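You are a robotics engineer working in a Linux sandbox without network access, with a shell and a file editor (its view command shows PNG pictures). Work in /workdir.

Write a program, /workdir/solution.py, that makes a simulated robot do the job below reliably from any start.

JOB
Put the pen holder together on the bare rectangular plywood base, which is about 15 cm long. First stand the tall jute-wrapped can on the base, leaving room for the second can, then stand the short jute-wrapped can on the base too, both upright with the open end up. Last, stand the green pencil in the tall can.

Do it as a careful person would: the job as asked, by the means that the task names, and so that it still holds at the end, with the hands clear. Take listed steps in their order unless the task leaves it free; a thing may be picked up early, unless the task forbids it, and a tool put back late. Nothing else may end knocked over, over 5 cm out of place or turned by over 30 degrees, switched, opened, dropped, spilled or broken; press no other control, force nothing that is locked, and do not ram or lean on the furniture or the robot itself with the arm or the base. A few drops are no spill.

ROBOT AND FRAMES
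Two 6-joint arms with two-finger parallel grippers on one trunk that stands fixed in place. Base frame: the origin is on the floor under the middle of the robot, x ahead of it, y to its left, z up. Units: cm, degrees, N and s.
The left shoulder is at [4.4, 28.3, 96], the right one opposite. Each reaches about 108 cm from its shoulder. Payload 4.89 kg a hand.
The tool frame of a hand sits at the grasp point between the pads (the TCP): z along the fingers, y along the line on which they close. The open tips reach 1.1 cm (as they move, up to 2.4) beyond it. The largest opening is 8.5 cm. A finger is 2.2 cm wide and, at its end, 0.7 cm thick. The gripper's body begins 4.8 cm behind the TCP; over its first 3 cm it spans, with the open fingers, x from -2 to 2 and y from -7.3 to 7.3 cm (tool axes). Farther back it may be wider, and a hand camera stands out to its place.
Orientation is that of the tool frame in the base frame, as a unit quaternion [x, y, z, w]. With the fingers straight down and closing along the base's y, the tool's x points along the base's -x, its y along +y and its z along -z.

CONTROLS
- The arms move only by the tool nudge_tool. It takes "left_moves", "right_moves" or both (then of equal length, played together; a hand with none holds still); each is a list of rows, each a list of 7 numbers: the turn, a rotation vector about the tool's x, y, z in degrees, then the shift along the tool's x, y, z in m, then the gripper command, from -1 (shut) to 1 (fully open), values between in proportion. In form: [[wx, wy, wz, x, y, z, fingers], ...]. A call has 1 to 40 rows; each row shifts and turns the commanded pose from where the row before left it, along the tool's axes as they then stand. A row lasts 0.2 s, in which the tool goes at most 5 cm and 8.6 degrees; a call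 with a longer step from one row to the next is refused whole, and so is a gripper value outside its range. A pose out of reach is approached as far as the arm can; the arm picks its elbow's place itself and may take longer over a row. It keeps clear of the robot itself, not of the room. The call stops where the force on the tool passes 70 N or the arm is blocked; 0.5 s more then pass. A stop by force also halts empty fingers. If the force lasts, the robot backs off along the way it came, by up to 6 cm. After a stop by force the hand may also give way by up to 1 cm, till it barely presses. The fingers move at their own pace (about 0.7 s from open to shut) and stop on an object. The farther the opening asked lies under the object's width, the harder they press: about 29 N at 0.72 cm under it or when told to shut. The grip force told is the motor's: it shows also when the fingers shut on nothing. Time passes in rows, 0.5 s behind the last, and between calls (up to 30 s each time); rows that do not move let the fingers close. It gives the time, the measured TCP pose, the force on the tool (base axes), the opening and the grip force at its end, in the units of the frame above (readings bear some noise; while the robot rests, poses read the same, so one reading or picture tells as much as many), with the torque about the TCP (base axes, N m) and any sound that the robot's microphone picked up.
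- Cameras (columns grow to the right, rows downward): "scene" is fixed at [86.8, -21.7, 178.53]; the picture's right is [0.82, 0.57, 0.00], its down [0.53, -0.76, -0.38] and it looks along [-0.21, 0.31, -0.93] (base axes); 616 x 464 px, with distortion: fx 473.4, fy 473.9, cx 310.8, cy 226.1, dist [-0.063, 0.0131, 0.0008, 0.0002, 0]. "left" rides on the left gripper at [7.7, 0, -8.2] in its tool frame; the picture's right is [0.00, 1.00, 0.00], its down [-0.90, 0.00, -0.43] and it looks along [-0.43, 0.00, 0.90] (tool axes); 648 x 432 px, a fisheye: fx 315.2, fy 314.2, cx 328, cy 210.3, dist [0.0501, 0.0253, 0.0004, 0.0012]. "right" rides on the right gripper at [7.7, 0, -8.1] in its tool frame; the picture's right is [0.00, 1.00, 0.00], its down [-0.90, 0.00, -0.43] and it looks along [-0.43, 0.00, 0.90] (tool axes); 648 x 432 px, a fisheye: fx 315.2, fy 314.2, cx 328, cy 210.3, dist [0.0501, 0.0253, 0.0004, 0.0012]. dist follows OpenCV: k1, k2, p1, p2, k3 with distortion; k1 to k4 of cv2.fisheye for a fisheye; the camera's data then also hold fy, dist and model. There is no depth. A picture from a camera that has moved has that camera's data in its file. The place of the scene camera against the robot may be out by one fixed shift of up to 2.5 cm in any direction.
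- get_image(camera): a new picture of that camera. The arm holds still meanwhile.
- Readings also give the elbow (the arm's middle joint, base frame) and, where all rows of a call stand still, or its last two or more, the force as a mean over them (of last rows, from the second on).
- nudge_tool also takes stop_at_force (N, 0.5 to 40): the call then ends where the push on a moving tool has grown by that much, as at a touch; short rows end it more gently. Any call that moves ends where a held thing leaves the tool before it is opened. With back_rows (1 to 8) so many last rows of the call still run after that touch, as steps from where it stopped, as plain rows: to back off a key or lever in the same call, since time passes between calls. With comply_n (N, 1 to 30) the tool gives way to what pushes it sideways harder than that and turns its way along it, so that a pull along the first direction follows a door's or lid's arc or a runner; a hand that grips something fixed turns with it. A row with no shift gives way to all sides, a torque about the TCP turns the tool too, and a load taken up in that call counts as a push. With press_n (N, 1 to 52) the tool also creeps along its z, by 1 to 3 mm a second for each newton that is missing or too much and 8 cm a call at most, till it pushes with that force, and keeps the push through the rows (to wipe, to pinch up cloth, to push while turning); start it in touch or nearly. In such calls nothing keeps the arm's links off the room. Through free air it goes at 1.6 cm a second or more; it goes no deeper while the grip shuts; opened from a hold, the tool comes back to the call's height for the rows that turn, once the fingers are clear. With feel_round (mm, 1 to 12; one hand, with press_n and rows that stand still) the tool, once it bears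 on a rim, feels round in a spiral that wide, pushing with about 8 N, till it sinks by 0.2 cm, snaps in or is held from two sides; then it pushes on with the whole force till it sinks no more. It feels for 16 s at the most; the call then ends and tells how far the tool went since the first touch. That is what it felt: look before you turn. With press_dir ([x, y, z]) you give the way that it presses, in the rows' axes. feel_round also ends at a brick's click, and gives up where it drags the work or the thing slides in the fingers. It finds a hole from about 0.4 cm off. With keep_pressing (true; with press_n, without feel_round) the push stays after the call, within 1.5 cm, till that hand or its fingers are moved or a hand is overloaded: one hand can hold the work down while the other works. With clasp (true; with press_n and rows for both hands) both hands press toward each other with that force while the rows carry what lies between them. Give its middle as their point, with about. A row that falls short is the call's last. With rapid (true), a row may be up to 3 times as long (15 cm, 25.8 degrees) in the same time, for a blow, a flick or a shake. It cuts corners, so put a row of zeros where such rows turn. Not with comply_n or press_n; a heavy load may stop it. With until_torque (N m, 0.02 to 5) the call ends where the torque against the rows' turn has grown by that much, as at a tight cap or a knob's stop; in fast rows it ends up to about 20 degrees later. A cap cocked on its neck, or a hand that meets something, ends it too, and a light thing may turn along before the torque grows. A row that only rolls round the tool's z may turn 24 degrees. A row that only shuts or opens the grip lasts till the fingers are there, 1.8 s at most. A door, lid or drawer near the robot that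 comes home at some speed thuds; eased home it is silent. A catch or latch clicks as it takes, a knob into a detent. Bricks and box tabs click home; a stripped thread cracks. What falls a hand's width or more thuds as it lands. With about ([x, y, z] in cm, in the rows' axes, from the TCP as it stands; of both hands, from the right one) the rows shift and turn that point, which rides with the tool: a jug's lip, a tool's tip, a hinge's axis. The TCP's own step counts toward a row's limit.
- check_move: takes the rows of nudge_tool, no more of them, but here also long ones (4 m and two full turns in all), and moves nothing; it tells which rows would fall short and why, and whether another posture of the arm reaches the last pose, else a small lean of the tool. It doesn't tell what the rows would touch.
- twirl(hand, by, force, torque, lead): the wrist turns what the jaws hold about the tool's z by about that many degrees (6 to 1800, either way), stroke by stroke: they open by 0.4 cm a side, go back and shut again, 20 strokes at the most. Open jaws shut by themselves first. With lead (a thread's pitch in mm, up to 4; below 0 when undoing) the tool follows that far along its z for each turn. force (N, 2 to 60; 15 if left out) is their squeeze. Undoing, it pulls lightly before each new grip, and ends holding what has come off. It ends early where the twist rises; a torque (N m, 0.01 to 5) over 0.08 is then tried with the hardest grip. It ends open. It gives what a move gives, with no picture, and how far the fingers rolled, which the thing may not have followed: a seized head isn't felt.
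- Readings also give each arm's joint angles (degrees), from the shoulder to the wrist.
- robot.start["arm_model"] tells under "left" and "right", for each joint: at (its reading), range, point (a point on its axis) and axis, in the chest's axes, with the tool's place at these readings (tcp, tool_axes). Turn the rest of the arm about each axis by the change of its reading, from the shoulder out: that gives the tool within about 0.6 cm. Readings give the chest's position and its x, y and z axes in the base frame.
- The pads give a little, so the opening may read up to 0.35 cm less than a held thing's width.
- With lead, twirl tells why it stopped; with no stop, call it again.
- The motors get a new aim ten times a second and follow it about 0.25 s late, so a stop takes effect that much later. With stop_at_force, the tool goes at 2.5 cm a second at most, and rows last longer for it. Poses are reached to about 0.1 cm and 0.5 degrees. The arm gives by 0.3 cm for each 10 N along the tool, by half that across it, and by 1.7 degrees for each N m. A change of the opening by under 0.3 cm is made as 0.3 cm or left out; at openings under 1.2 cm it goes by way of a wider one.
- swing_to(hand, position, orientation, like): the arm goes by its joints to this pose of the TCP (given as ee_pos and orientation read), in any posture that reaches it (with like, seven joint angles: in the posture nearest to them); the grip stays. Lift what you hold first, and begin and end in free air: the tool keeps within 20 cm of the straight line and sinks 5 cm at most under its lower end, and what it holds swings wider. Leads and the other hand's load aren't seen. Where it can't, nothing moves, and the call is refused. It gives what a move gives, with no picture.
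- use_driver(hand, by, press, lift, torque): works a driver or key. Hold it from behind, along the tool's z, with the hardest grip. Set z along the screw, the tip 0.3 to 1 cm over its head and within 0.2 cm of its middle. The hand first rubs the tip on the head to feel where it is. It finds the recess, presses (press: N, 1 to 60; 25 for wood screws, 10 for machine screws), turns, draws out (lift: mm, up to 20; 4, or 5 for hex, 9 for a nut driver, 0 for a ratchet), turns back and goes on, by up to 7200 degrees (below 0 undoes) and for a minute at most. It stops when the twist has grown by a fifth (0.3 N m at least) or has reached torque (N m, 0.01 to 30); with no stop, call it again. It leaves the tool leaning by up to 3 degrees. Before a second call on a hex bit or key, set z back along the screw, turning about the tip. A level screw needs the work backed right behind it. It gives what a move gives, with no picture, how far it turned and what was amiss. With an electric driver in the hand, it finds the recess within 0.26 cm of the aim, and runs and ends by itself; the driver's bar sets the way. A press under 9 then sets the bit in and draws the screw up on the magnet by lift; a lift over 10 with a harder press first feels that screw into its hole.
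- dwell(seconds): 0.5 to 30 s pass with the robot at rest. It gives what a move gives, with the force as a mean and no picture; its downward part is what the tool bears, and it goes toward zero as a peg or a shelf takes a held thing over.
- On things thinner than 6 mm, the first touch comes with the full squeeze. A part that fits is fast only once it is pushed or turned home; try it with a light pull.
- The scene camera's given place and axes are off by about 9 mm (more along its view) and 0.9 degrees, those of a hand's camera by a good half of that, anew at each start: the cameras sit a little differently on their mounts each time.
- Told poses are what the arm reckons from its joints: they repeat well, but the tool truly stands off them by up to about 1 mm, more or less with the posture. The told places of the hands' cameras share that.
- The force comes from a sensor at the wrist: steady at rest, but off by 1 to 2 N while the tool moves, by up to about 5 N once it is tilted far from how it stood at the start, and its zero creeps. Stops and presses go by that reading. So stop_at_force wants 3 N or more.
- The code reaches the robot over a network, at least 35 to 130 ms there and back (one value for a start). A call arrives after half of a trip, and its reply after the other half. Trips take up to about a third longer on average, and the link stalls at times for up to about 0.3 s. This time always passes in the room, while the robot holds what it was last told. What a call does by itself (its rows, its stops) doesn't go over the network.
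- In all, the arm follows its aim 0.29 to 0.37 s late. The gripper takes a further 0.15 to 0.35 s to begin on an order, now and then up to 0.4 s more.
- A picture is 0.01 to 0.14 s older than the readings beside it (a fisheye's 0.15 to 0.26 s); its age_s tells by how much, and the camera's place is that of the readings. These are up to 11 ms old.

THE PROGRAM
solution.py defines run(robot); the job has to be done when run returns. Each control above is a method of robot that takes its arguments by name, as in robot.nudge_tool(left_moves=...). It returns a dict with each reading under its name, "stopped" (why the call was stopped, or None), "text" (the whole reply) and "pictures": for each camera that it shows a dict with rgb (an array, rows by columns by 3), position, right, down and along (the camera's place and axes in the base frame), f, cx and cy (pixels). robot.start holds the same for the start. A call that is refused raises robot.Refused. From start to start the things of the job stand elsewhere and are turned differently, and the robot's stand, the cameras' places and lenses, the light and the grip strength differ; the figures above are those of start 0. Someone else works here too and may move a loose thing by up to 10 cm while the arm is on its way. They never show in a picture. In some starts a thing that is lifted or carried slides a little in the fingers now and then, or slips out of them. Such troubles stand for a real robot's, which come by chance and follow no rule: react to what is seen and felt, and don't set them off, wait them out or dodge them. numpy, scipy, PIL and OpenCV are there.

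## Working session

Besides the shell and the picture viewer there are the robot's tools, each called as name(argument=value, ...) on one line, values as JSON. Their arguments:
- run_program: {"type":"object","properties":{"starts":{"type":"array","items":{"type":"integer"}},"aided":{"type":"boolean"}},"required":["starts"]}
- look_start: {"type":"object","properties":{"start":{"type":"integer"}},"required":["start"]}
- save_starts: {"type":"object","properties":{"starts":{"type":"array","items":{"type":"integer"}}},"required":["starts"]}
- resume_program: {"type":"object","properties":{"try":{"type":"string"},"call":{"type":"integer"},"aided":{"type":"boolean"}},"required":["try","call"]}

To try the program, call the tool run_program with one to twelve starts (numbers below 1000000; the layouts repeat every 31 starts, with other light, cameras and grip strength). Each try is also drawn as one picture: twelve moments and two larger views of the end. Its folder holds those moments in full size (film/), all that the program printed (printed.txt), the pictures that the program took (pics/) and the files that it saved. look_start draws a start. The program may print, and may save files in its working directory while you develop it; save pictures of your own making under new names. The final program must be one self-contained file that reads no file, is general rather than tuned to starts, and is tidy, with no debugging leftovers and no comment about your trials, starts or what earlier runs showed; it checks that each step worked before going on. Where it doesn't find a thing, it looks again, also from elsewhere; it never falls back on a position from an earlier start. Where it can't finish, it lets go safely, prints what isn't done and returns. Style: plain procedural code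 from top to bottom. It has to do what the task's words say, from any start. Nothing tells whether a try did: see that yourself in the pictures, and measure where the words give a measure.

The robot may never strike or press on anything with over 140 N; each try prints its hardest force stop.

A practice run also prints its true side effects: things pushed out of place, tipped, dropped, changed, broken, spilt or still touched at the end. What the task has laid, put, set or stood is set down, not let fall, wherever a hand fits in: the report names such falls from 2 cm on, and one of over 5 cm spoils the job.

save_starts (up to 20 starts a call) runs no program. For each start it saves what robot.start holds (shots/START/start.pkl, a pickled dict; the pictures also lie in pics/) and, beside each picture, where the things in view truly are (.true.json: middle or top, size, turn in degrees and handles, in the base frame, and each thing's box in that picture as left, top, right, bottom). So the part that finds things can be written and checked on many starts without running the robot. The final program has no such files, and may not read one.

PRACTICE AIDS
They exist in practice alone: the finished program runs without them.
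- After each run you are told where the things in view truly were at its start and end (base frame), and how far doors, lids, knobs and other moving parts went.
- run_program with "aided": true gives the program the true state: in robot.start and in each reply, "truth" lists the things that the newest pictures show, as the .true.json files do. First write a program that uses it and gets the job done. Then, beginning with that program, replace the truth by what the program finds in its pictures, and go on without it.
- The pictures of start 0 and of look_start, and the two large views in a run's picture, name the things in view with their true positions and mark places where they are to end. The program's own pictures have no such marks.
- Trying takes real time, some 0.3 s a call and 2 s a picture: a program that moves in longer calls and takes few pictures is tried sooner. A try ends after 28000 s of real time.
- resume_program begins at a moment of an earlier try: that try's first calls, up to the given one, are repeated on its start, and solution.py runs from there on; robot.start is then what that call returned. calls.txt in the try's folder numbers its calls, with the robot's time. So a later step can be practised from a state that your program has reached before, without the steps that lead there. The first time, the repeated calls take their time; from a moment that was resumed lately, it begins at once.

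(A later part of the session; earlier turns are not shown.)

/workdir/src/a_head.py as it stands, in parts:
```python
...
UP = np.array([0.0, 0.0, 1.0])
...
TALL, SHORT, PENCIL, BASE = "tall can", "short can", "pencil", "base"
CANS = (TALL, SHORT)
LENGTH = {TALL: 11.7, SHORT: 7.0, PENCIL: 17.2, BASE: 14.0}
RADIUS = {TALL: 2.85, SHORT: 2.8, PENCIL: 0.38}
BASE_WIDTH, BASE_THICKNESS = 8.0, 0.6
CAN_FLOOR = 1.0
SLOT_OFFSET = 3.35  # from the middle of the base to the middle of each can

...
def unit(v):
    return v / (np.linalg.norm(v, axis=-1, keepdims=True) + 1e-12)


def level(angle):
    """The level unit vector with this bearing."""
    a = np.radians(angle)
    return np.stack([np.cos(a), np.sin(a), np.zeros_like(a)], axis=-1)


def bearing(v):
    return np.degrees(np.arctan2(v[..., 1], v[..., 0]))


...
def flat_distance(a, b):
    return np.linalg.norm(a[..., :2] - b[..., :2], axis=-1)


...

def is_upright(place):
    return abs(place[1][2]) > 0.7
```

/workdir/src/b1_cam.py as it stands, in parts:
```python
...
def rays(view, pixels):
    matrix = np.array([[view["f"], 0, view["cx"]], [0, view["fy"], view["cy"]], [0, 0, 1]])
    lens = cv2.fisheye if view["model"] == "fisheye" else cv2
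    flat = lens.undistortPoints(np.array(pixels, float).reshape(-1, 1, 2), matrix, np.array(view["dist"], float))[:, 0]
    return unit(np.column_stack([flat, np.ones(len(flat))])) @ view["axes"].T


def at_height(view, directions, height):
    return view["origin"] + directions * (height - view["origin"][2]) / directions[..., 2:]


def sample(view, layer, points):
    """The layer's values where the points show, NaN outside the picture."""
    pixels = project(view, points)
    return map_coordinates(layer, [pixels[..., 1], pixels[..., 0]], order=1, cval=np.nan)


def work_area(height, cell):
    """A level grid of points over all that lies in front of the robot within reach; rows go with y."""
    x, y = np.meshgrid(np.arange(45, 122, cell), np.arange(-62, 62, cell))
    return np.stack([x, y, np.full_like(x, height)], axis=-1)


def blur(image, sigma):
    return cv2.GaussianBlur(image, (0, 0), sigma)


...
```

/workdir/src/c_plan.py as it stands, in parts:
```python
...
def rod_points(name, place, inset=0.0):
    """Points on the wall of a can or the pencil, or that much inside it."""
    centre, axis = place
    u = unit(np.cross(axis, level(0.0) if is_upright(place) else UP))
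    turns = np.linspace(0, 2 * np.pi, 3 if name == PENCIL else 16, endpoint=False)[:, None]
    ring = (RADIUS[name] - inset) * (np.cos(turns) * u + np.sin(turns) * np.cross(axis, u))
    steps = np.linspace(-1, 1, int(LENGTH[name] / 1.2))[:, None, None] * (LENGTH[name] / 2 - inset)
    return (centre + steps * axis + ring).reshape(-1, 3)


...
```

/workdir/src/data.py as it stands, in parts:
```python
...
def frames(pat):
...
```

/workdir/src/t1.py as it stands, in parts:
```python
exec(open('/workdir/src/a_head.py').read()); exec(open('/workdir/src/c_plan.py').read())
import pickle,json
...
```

View /workdir/pics/s.jpg

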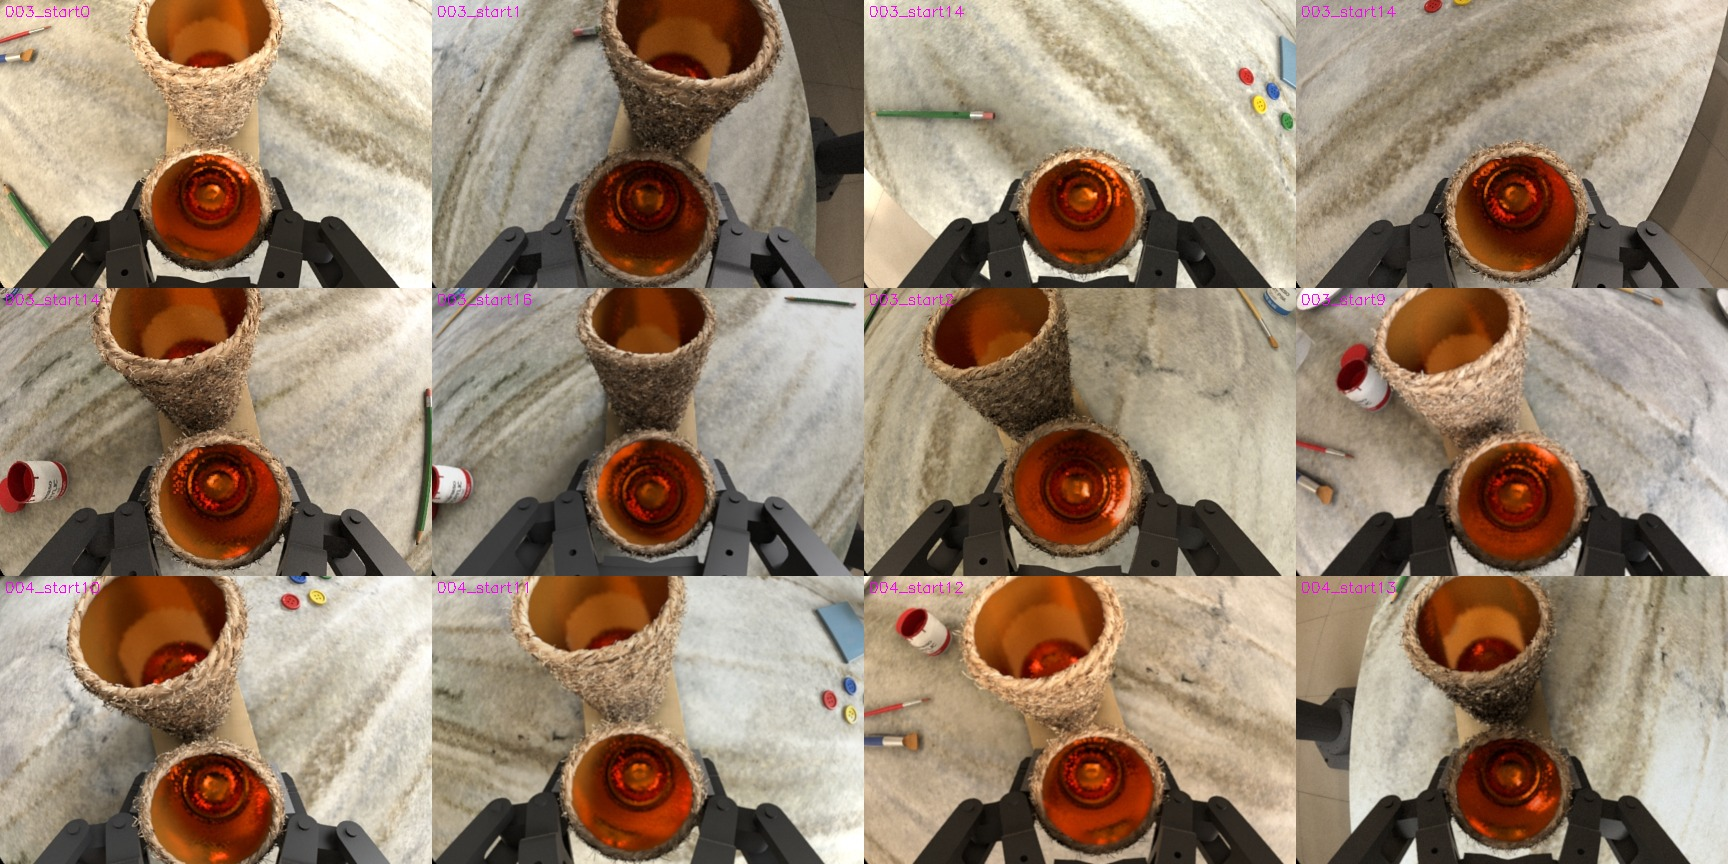

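View /workdir/pics/s2.jpg

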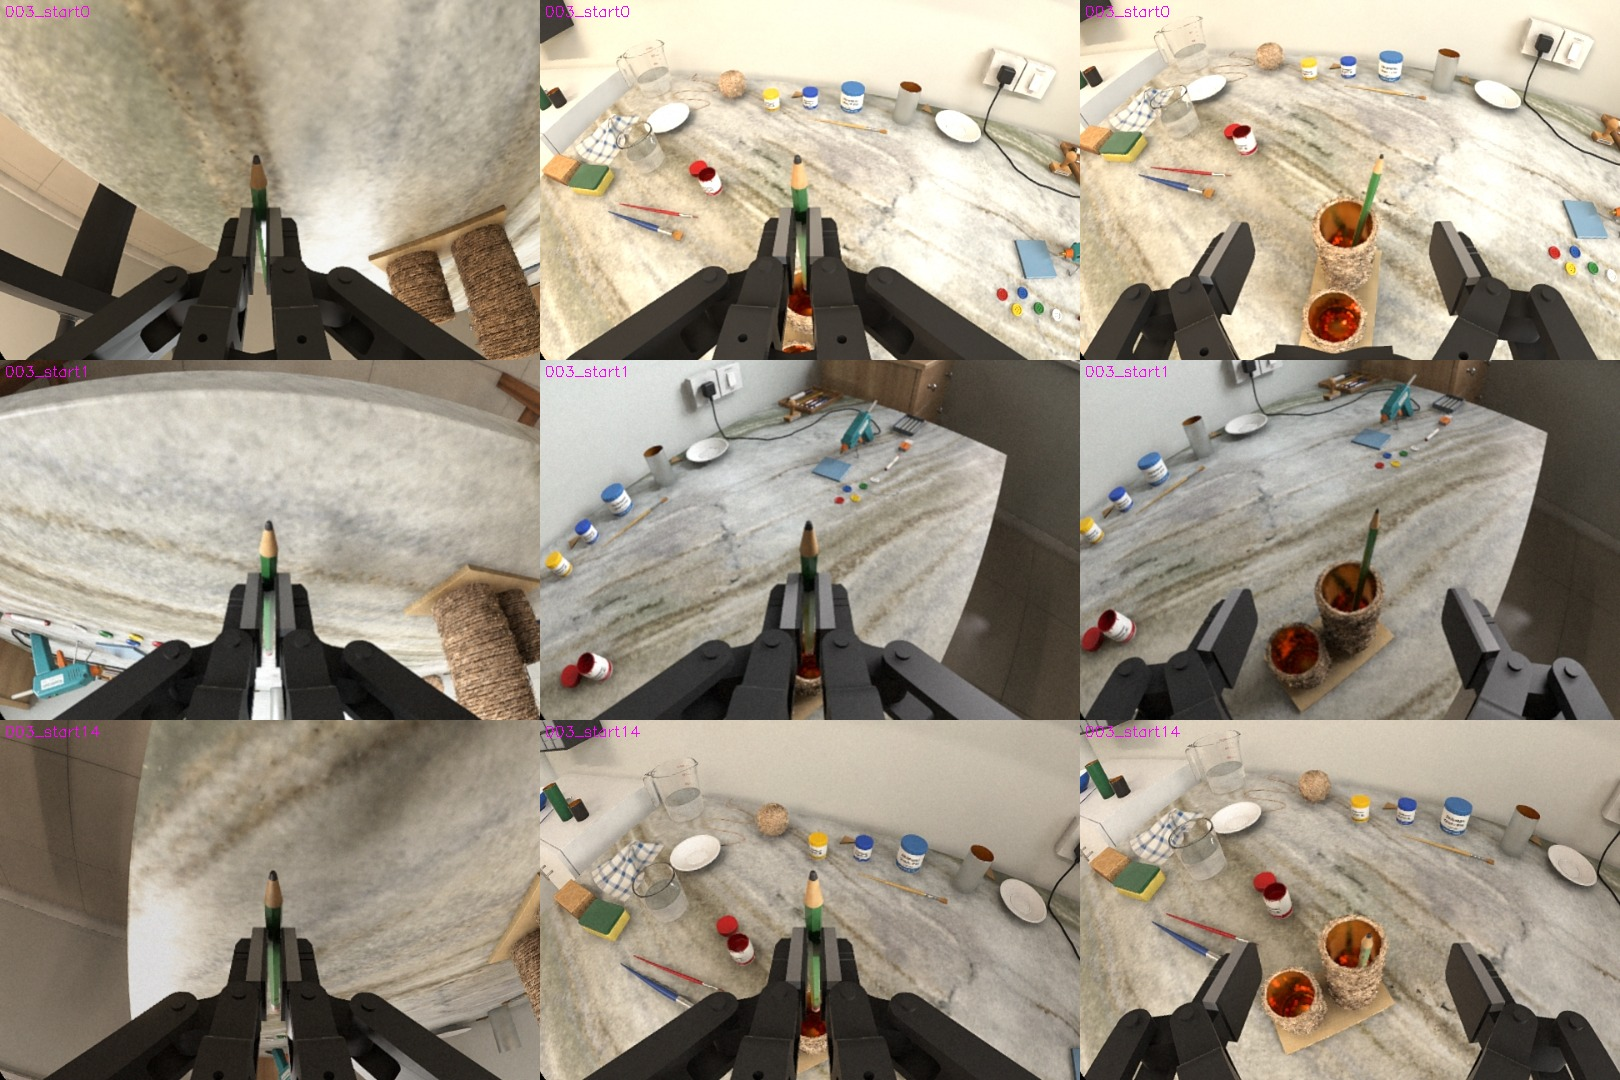

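```bash
cd /workdir/src; cat > t5.py <<'E'
for f in 'a_head b1_cam data'.split(): exec(open(f'/workdir/src/{f}.py').read())
S={}
for name,w,e,c,v,T in frames('00[34]_*'):
    if e['held'] or (e['n']==0 and c!='scene') or e['n']>25: continue
    rgb=blur(v['rgb'].astype(np.float32),0.6)
    get=lambda P:np.stack([sample(v,rgb[...,i],P) for i in range(3)],-1)
    tab=get(w['table_points']); tab=tab[tab.mean(1)>80]; ref=np.median(tab,0)
    def add(k,P):
        x=get(P); x=x[np.isfinite(x[:,0])]
        if k not in('copper','pencil'): x=x[x.mean(1)>70]
        if len(x)<5: return
        x=x/ref+.04; f=np.stack([np.log(x[:,0]/x[:,2]),np.log(x[:,0]/x[:,1]),np.log(x[:,1]/x[:,2]),x[:,0]],1)
        S.setdefault((k,c=='scene'),[]).append(np.percentile(f,[10,50,90],axis=0))
    add('table',w['table_points'])
    b=T[BASE]; r=np.random.uniform(-1,1,(200,2)); add('base',b['centre']+UP*.3+r[:,:1]*6.5*level(b['yaw'])+r[:,1:]*3.5*level(b['yaw']+90))
    b=T[PENCIL]; add('pencil',b['centre']+r[:,:1]*6*level(b['yaw']))
    b=T[TALL]; add('copper',b['centre']+UP*5.85+np.sqrt(abs(r[:,:1]))*2*level(r[:,1]*180))
    add('rim',b['centre']+UP*5.75+2.65*level(r[:,1]*180))
    if c!='scene': add('jute',b['centre']+UP*5*r[:,:1]+2.85*level(bearing(v['origin']-b['centre'])+r[:,1]*50))
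for k in sorted(S):
    a=np.array(S[k]); print(k,len(a))
    for j,n in enumerate(['R/B','R/G','G/B','R']): print('   ',n,'p10',np.percentile(a[:,0,j],[3,50]),'med',np.percentile(a[:,1,j],[0,10,50,90,100]),'p90',np.percentile(a[:,2,j],[50,97]))
E
python t5.py
```

```text
('base', False) 125
    R/B p10 [0.   0.21] med [-0.07  0.2   0.3   0.36  0.4 ] p90 [0.41 0.47]
    R/G p10 [-0.04  0.06] med [-0.03  0.03  0.1   0.13  0.16] p90 [0.15 0.17]
    G/B p10 [-0.02  0.16] med [-0.07  0.17  0.2   0.23  0.26] p90 [0.26 0.31]
    R p10 [0.76 1.16] med [0.49 1.12 1.21 1.31 1.57] p90 [1.23 1.39]
('base', True) 36
    R/B p10 [0.09 0.24] med [0.19 0.27 0.32 0.36 0.37] p90 [0.41 0.46]
    R/G p10 [-0.01  0.08] med [0.03 0.06 0.11 0.13 0.14] p90 [0.16 0.17]
    G/B p10 [0.1  0.17] med [0.15 0.19 0.21 0.23 0.24] p90 [0.26 0.3 ]
    R p10 [1.09 1.18] med [1.11 1.12 1.22 1.27 1.32] p90 [1.27 1.36]
('copper', False) 102
    R/B p10 [-0.11  1.26] med [-0.17  1.33  1.64  2.36  2.51] p90 [2.23 2.88]
    R/G p10 [-0.03  0.48] med [-0.06  0.46  0.58  1.09  1.41] p90 [0.88 1.69]
    G/B p10 [-0.1   0.67] med [-0.12  0.82  1.02  1.31  1.52] p90 [1.37 1.86]
    R p10 [0.27 0.44] med [0.37 0.5  0.62 0.76 1.1 ] p90 [0.91 1.19]
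('copper', True) 36
    R/B p10 [0.92 1.37] med [1.33 1.46 2.19 2.32 2.39] p90 [2.52 2.68]
    R/G p10 [0.41 0.53] med [0.6  0.64 1.03 1.21 1.33] p90 [1.31 1.65]
    G/B p10 [0.3  0.57] med [0.77 0.82 1.06 1.28 1.35] p90 [1.43 1.65]
    R p10 [0.29 0.43] med [0.4  0.43 0.58 0.69 0.99] p90 [0.76 1.18]
('jute', False) 112
    R/B p10 [-0.14  0.2 ] med [-0.12  0.19  0.25  0.33  0.41] p90 [0.32 0.45]
    R/G p10 [-0.08  0.11] med [-0.07  0.1   0.13  0.17  0.2 ] p90 [0.16 0.22]
    G/B p10 [-0.08  0.09] med [-0.1   0.09  0.12  0.16  0.21] p90 [0.16 0.23]
    R p10 [0.53 0.74] med [0.55 0.69 0.88 1.11 1.28] p90 [1.01 1.27]
('pencil', False) 115
    R/B p10 [-0.16 -0.08] med [-0.17 -0.12 -0.06 -0.01  0.04] p90 [-0.03  0.06]
    R/G p10 [-0.57 -0.46] med [-0.55 -0.51 -0.43 -0.3   0.01] p90 [-0.39  0.02]
    G/B p10 [-0.02  0.33] med [-0.03  0.27  0.37  0.42  0.45] p90 [0.39 0.46]
    R p10 [0.25 0.43] med [0.29 0.4  0.47 0.57 0.8 ] p90 [0.5  0.95]
('pencil', True) 36
    R/B p10 [-0.15 -0.05] med [-0.14 -0.09 -0.03  0.04  0.06] p90 [-0.01  0.07]
    R/G p10 [-0.5  -0.36] med [-0.48 -0.4  -0.33 -0.22 -0.15] p90 [-0.3  -0.12]
    G/B p10 [0.1  0.27] med [0.12 0.21 0.29 0.34 0.36] p90 [0.32 0.38]
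    R p10 [0.42 0.46] med [0.46 0.46 0.51 0.64 0.67] p90 [0.53 0.71]
('rim', False) 105
    R/B p10 [-0.17  0.2 ] med [-0.11  0.14  0.26  0.32  0.39] p90 [0.33 0.46]
    R/G p10 [-0.07  0.1 ] med [-0.05  0.07  0.14  0.17  0.19] p90 [0.17 0.23]
    G/B p10 [-0.12  0.09] med [-0.09  0.08  0.12  0.15  0.19] p90 [0.16 0.24]
    R p10 [0.52 0.84] med [0.54 0.87 1.   1.12 1.26] p90 [1.11 1.27]
('rim', True) 36
    R/B p10 [0.01 0.18] med [0.17 0.18 0.23 0.29 0.3 ] p90 [0.29 0.37]
    R/G p10 [0.01 0.1 ] med [0.09 0.1  0.13 0.16 0.18] p90 [0.16 0.21]
    G/B p10 [0.   0.08] med [0.07 0.08 0.1  0.13 0.13] p90 [0.13 0.18]
    R p10 [0.75 0.92] med [0.91 0.92 1.03 1.19 1.24] p90 [1.14 1.33]
('table', False) 126
    R/B p10 [-0.15 -0.09] med [-0.05 -0.03 -0.01  0.    0.02] p90 [0.11 0.17]
    R/G p10 [-0.09 -0.03] med [-0.03 -0.01 -0.    0.    0.01] p90 [0.04 0.07]
    G/B p10 [-0.1  -0.06] med [-0.03 -0.02 -0.01  0.    0.01] p90 [0.07 0.1 ]
    R p10 [0.72 0.82] med [1.02 1.04 1.04 1.04 1.04] p90 [1.19 1.33]
('table', True) 36
    R/B p10 [-0.1  -0.08] med [-0.02 -0.02 -0.01 -0.    0.  ] p90 [0.09 0.12]
    R/G p10 [-0.05 -0.03] med [-0.01 -0.01 -0.    0.    0.  ] p90 [0.04 0.06]
    G/B p10 [-0.07 -0.05] med [-0.02 -0.01 -0.01  0.    0.  ] p90 [0.06 0.08]
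    R p10 [0.77 0.86] med [1.04 1.04 1.04 1.04 1.04] p90 [1.18 1.27]
```

```bash
cd /workdir/src; cat > b2_see.py <<'E'
# ---------------------------------------------------------------- finding things in a picture

def with_colours(world, view):
    """The view with two layers, both zero on the table's own colour: `warm` (wood, copper) and `green`."""
    rgb = blur(view["rgb"].astype(np.float32), 0.7)
    table = np.column_stack([sample(view, rgb[..., i], world["table_points"]) for i in range(3)])
    table = table[table.min(axis=1) > 70]
    if len(table) < 20:
        table = rgb[rgb.min(axis=2) >= np.median(rgb.min(axis=2))]
    red, green, blue = np.moveaxis(np.log(rgb / np.median(table, axis=0) + 0.06), 2, 0)
    return {**view, "warm": red - blue, "red": red - green, "green": np.minimum(green - red, 1.2 * (green - blue))}


def pixel_size(view, point):
    return np.linalg.norm(point - view["origin"]) / view["f"]


def copper_outlines(view):
    """For each patch coloured like the inside of a can, the rays through its outline."""
    mask = ((view["warm"] > 0.75) & (view["red"] > 0.25)).astype(np.uint8)
    mask = cv2.morphologyEx(mask, cv2.MORPH_OPEN, np.ones((3, 3), np.uint8))
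    outlines = []
    for contour in cv2.findContours(mask, cv2.RETR_EXTERNAL, cv2.CHAIN_APPROX_NONE)[0]:
        pixels = contour[:, 0] + 0.5 * unit(contour[:, 0] - contour[:, 0].mean(axis=0))
        pixels = pixels[np.all((pixels > 1) & (pixels < np.array(mask.shape[::-1]) - 2), axis=1)]
        if len(pixels) > 25:
            outlines.append(rays(view, pixels))
    return outlines


def fit_mouth(view, outline, mouth_from, guess):
    """Fits a can's mouth to an outline; `mouth_from` makes its (centre, axis) from the numbers that are free.

    Returns the centre, the axis and the share of the rim that the outline follows.
    """
    def spokes(numbers):
        centre, axis = mouth_from(numbers)
        reach = ((centre - view["origin"]) @ axis) / np.minimum(outline @ axis, -0.05)
        return view["origin"] + reach[:, None] * outline - centre

    def misses(numbers):
        return np.linalg.norm(spokes(numbers), axis=1) - MOUTH_RADIUS

    def angles(numbers):
        return misses(numbers) / pixel_size(view, mouth_from(numbers)[0])

    numbers = least_squares(angles, guess, loss="soft_l1", max_nfev=30).x
    numbers = least_squares(angles, numbers, loss="cauchy", max_nfev=30).x
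    centre, axis = mouth_from(numbers)
    on_rim = unit(spokes(numbers)[np.abs(misses(numbers)) < 0.06 + 1.3 * pixel_size(view, centre)])
    covered = np.any(ring(axis, 24) @ on_rim.T > np.cos(np.radians(10)), axis=1)
    return centre, axis, covered.mean()


def over_base(world, point, margin):
    if BASE not in world["places"]:
        return False
    centre, axis = world["places"][BASE]
    along, across = abs((point - centre) @ axis), abs((point - centre) @ np.cross(UP, axis))
    return along < LENGTH[BASE] / 2 + margin and across < BASE_WIDTH / 2 + margin


def cans_for_outline(world, view, outline):
    """The place of each can whose mouth this outline could be. From afar, both cans may fit."""
    toward = unit(outline.mean(axis=0))
    if toward[2] > -0.3:
        return {}
    mouth, _, share = fit_mouth(view, outline, lambda n: (n, UP), at_height(view, toward, world["table"] + 8))
    distance = np.linalg.norm(mouth - view["origin"])
    options = {}
    for name in CANS:
        top = at_height(view, mouth - view["origin"], world["table"] + LENGTH[name] - MOUTH_DEPTH)
        if over_base(world, top, 0):
            top = at_height(view, mouth - view["origin"], top[2] + BASE_THICKNESS)
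        if share > 0.7 and np.linalg.norm(top - mouth) / distance < 0.06 + 0.5 * pixel_size(view, top):
            options[name] = (top - UP * (LENGTH[name] / 2 - MOUTH_DEPTH), UP)
    return options


def find_cans(world, view):
    held = world["held"] and world["held"][0]
    found, strangers = {}, []
    for outline in copper_outlines(view):
        options = cans_for_outline(world, view, outline)
        if len(options) > 1:
            known = {name: place for name, place in options.items()
                     if name in world["places"] and flat_distance(place[0], world["places"][name][0]) < 1.5}
            options = known or options
        if len(options) == 1:
            found.update(options)
    return found


def base_outline(place):
    """Points round the base's top edge, and the outward direction at each."""
    centre, axis = place
    across = np.cross(UP, axis)
    points, normals = [], []
    for normal, depth, along, width in ((axis, LENGTH[BASE], across, BASE_WIDTH), (across, BASE_WIDTH, axis, LENGTH[BASE])):
        for side, step in itertools.product((1, -1), np.arange(0.5, width - 0.4, 0.5) - width / 2):
            points.append(centre + side * normal * depth / 2 + step * along)
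            normals.append(side * normal)
    return np.array(points), np.array(normals)


def fit_base(view, place):
    """Fits the base's outline to the edges near it. Returns the place and the shares seen of its ends and sides."""
    for search in (0.9, 0.5, 0.4):
        points, normals = base_outline(place)
        points[np.sum((view["origin"] - points) * normals, axis=1) > 0, 2] -= BASE_THICKNESS
        steps = np.arange(-search, search + 0.01, 0.04)
        probes = points[:, None] + steps[:, None] * normals[:, None]
        width = (0.1 + pixel_size(view, place[0])) * normals[:, None]
        warm = np.clip(view["warm"], 0.02, 0.4)
        drop = np.nan_to_num(sum(sample(view, warm, probes - k * width) - sample(view, warm, probes + k * width)
                                 for k in (0.5, 1)) / 2)
        offsets, sharp = steps[drop.argmax(axis=1)], drop.max(axis=1) > 0.04
        effect = np.column_stack([normals[:, :2], np.cross(points - place[0], normals)[:, 2] * np.pi / 180])
        change = np.zeros(3)
        for _ in range(10):
            weighted = effect.T * sharp / (1 + ((effect @ change - offsets) / 0.1) ** 2)
            change = np.linalg.solve(weighted @ effect + np.diag([0.3, 0.3, 0.003]), weighted @ offsets)
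        place = (place[0] + np.append(change[:2], 0), level(bearing(place[1]) + change[2]))
    seen = sharp & (np.abs(effect @ change - offsets) < 0.1 + 0.4 * pixel_size(view, place[0]))
    ends = np.abs(normals @ place[1]) > 0.5
    return place, seen[ends].mean(), seen[~ends].mean()


def base_guesses(world, view):
    """The likeliest places for the base: where a wood-coloured rectangle of its size stands out."""
    cell = 0.5
    grid = work_area(world["table"] + BASE_THICKNESS, cell)
    wood = np.nan_to_num(np.interp(sample(view, view["warm"], grid), [0.05, 0.25, 0.5, 0.7], [0, 1, 1, 0]))
    x, y = np.meshgrid(*[np.arange(-20, 21) * cell] * 2)
    turns, scores = np.arange(0.0, 180, 5), []
    for cos, sin, _ in level(turns):
        beyond = np.maximum(np.abs(x * cos + y * sin) - LENGTH[BASE] / 2, np.abs(y * cos - x * sin) - BASE_WIDTH / 2)
        inside, border = beyond < 0, (beyond > 0) & (beyond < 1.2)
        scores.append(cv2.filter2D(wood, -1, inside / inside.sum() - border / border.sum()))
    best, guesses = np.max(scores, axis=0), []
    while len(guesses) < 4 and best.max() > 0.2:
        row, col = np.unravel_index(best.argmax(), best.shape)
        guesses.append((grid[row, col], level(turns[np.argmax([score[row, col] for score in scores])])))
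        best[flat_distance(grid, grid[row, col]) < 4] = 0
    return guesses


def find_base(world, view):
    last = [world["places"][BASE]] if BASE in world["places"] else []
    fits = [fit_base(view, guess) for guess in last + base_guesses(world, view)]
    fits = [(ends + 2 * sides, place) for place, ends, sides in fits if ends > 0.35 and sides > 0.55]
    return max(fits, key=lambda fit: fit[0])[1] if fits else None


def green_lines(view, grid):
    """The thin green streaks on a plane grid of points, each as (centre, axis, length)."""
    green = np.nan_to_num(sample(view, view["green"], grid))
    count, labels = cv2.connectedComponents((blur(green, 1) > 0.09).astype(np.uint8))
    lines = []
    for label in np.flatnonzero(np.bincount(labels[green > 0.14], minlength=count)[1:] > 30) + 1:
        points, weights = grid[labels == label], np.clip(green[labels == label], 0, 0.3) ** 3
        centre = np.average(points, axis=0, weights=weights)
        spreads, directions = np.linalg.eigh(np.cov(points.T, aweights=weights))
        axis = directions[:, 2]
        along = (points[weights > 0.13 ** 3] - centre) @ axis
        if np.sqrt(spreads[1]) < 0.5:
            lines.append((centre + axis * (along.min() + along.max()) / 2, axis, np.ptp(along)))
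    return lines


def find_lying_pencil(world, view):
    for centre, axis, length in green_lines(view, work_area(world["table"] + RADIUS[PENCIL], 0.15)):
        if abs(length - GREEN_LENGTH) < 1.3:
            return centre, axis
    return None


E
python - <<'E'
s=open('a_head.py').read()
s=s.replace("CAN_FLOOR = 1.0\n","CAN_FLOOR = 1.0  # the inner floor's height over a can's foot\nMOUTH_RADIUS, MOUTH_DEPTH = 2.35, 0.1  # the copper-coloured circle inside a can's rim\nGREEN_LENGTH = 13.8  # the pencil's painted part\n")
s=s.replace('''def is_upright(place):
    return abs(place[1][2]) > 0.7
''','''def is_upright(place):
    return abs(place[1][2]) > 0.7


def ring(axis, count):
    """Unit vectors spread evenly round an axis."""
    u = unit(np.cross(axis, level(0.0) if abs(axis[2]) > 0.7 else UP))
    turns = np.linspace(0, 2 * np.pi, count, endpoint=False)[:, None]
    return np.cos(turns) * u + np.sin(turns) * np.cross(axis, u)
''')
open('a_head.py','w').write(s)
s=open('c_plan.py').read()
a=s.index("    u = unit(np.cross(axis, level(0.0)"); b=s.index("    steps = np.linspace(-1, 1")
s=s[:a]+"    wall = (RADIUS[name] - inset) * ring(axis, 3 if name == PENCIL else 16)\n"+s[b:]
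s=s.replace("steps * axis + ring)","steps * axis + wall)")
open('c_plan.py','w').write(s)
E
cat > t6.py <<'E'
for f in 'a_head b1_cam b2_see data'.split(): exec(open(f'/workdir/src/{f}.py').read())
R=[];H=[]
for name,w,e,c,v,T in frames('00[34]_*'):
    v=with_colours(w,v)
    for o in copper_outlines(v):
        t=unit(o.mean(0))
        for n in CANS:
            top=np.array(T[n]['centre'])+UP*LENGTH[n]/2
            if t[2]<-.3 and np.linalg.norm(at_height(v,t,top[2])-top)<1.5 and T[n]['tilt']<2:
                m,_,sh=fit_mouth(v,o,lambda n:(n,UP),at_height(v,t,86))
                D=np.linalg.norm(top-v['origin']); p=at_height(v,m-v['origin'],top[2]+w['table']-78-MOUTH_DEPTH); d=level(bearing(t))
                R.append([c=='scene',n==TALL,D,np.degrees(np.arccos(-t[2])),sh,MOUTH_RADIUS*np.linalg.norm(p-v['origin'])/np.linalg.norm(m-v['origin']),(p-top)@d,(p-top)@np.cross(UP,d)])
R=np.array(R)
for sc,tl,(d0,d1),(a0,a1) in itertools.product((0,1),(0,1),((0,13),(13,25),(25,45),(45,200)),((0,25),(25,45),(45,60),(60,90))):
    r=R[(R[:,0]==sc)&(R[:,1]==tl)&(R[:,2]>d0)&(R[:,2]<d1)&(R[:,3]>a0)&(R[:,3]<a1)]; g=r[r[:,4]>.7]
    if len(g)>2: print('scene' if sc else 'hand','tall' if tl else 'short',d0,d1,a0,a1,len(r),len(g),'share,r,radial,side',g[:,4:].mean(0),g[:,4:].std(0))
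E
python t6.py
```

```text
hand short 0 13 0 25 36 36 share,r,radial,side [0.99 2.34 0.01 0.05] [0.03 0.02 0.07 0.05]
hand short 13 25 0 25 41 41 share,r,radial,side [ 1.    2.31 -0.   -0.06] [0.01 0.02 0.08 0.04]
hand short 13 25 25 45 6 6 share,r,radial,side [ 1.    2.29 -0.02 -0.05] [0.   0.01 0.05 0.03]
hand short 25 45 0 25 20 19 share,r,radial,side [ 0.99  2.29  0.06 -0.01] [0.05 0.03 0.12 0.08]
hand short 25 45 25 45 41 40 share,r,radial,side [ 0.98  2.24  0.06 -0.02] [0.06 0.1  0.09 0.11]
hand short 25 45 45 60 15 12 share,r,radial,side [ 0.98  2.23  0.16 -0.03] [0.06 0.04 0.1  0.09]
hand short 45 200 25 45 10 10 share,r,radial,side [ 0.97  2.15  0.01 -0.07] [0.09 0.06 0.09 0.09]
hand short 45 200 45 60 39 39 share,r,radial,side [ 0.98  2.07  0.11 -0.  ] [0.07 0.09 0.13 0.1 ]
hand short 45 200 60 90 5 5 share,r,radial,side [ 1.    1.98  0.12 -0.1 ] [0.   0.09 0.11 0.08]
hand tall 0 13 0 25 35 35 share,r,radial,side [1.   2.34 0.01 0.07] [0.   0.03 0.09 0.06]
hand tall 0 13 25 45 9 5 share,r,radial,side [ 0.85  2.3  -0.07 -0.04] [0.06 0.02 0.06 0.05]
hand tall 0 13 45 60 3 3 share,r,radial,side [ 0.82  2.27  0.08 -0.08] [0.02 0.06 0.16 0.05]
hand tall 13 25 0 25 40 40 share,r,radial,side [ 1.    2.31  0.   -0.08] [0.01 0.02 0.08 0.05]
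hand tall 13 25 25 45 33 30 share,r,radial,side [ 0.96  2.28  0.03 -0.06] [0.09 0.03 0.09 0.06]
hand tall 13 25 45 60 5 4 share,r,radial,side [ 0.98  2.25  0.1  -0.06] [0.04 0.05 0.14 0.04]
hand tall 25 45 0 25 23 13 share,r,radial,side [ 0.88  1.69 -0.58  0.  ] [0.11 0.48 0.48 0.19]
hand tall 25 45 25 45 32 31 share,r,radial,side [ 0.97  2.24  0.03 -0.04] [0.08 0.04 0.11 0.08]
hand tall 25 45 45 60 14 11 share,r,radial,side [ 0.95  2.17  0.04 -0.03] [0.1  0.03 0.1  0.08]
hand tall 45 200 25 45 7 7 share,r,radial,side [ 1.    2.19  0.06 -0.08] [0.   0.04 0.09 0.07]
hand tall 45 200 45 60 32 32 share,r,radial,side [ 1.    2.03  0.11 -0.03] [0.   0.08 0.12 0.09]
hand tall 45 200 60 90 8 5 share,r,radial,side [ 0.95  2.03  0.02 -0.05] [0.07 0.05 0.15 0.06]
scene short 45 200 0 25 150 140 share,r,radial,side [ 0.97  2.21 -0.03  0.04] [0.07 0.17 0.17 0.17]
scene short 45 200 25 45 14 13 share,r,radial,side [0.96 2.18 0.19 0.11] [0.07 0.17 0.16 0.15]
scene tall 45 200 0 25 143 131 share,r,radial,side [ 0.96  2.16 -0.   -0.04] [0.08 0.18 0.11 0.21]
scene tall 45 200 25 45 21 21 share,r,radial,side [ 0.96  2.17 -0.05 -0.  ] [0.08 0.04 0.11 0.09]<string>:35: RuntimeWarning: divide by zero encountered in divide
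<string>:35: RuntimeWarning: invalid value encountered in divide
/workdir/src/t6.py:12: RuntimeWarning: invalid value encountered in matmul
  R.append([c=='scene',n==TALL,D,np.degrees(np.arccos(-t[2])),sh,MOUTH_RADIUS*np.linalg.norm(p-v['origin'])/np.linalg.norm(m-v['origin']),(p-top)@d,(p-top)@np.cross(UP,d)])
```

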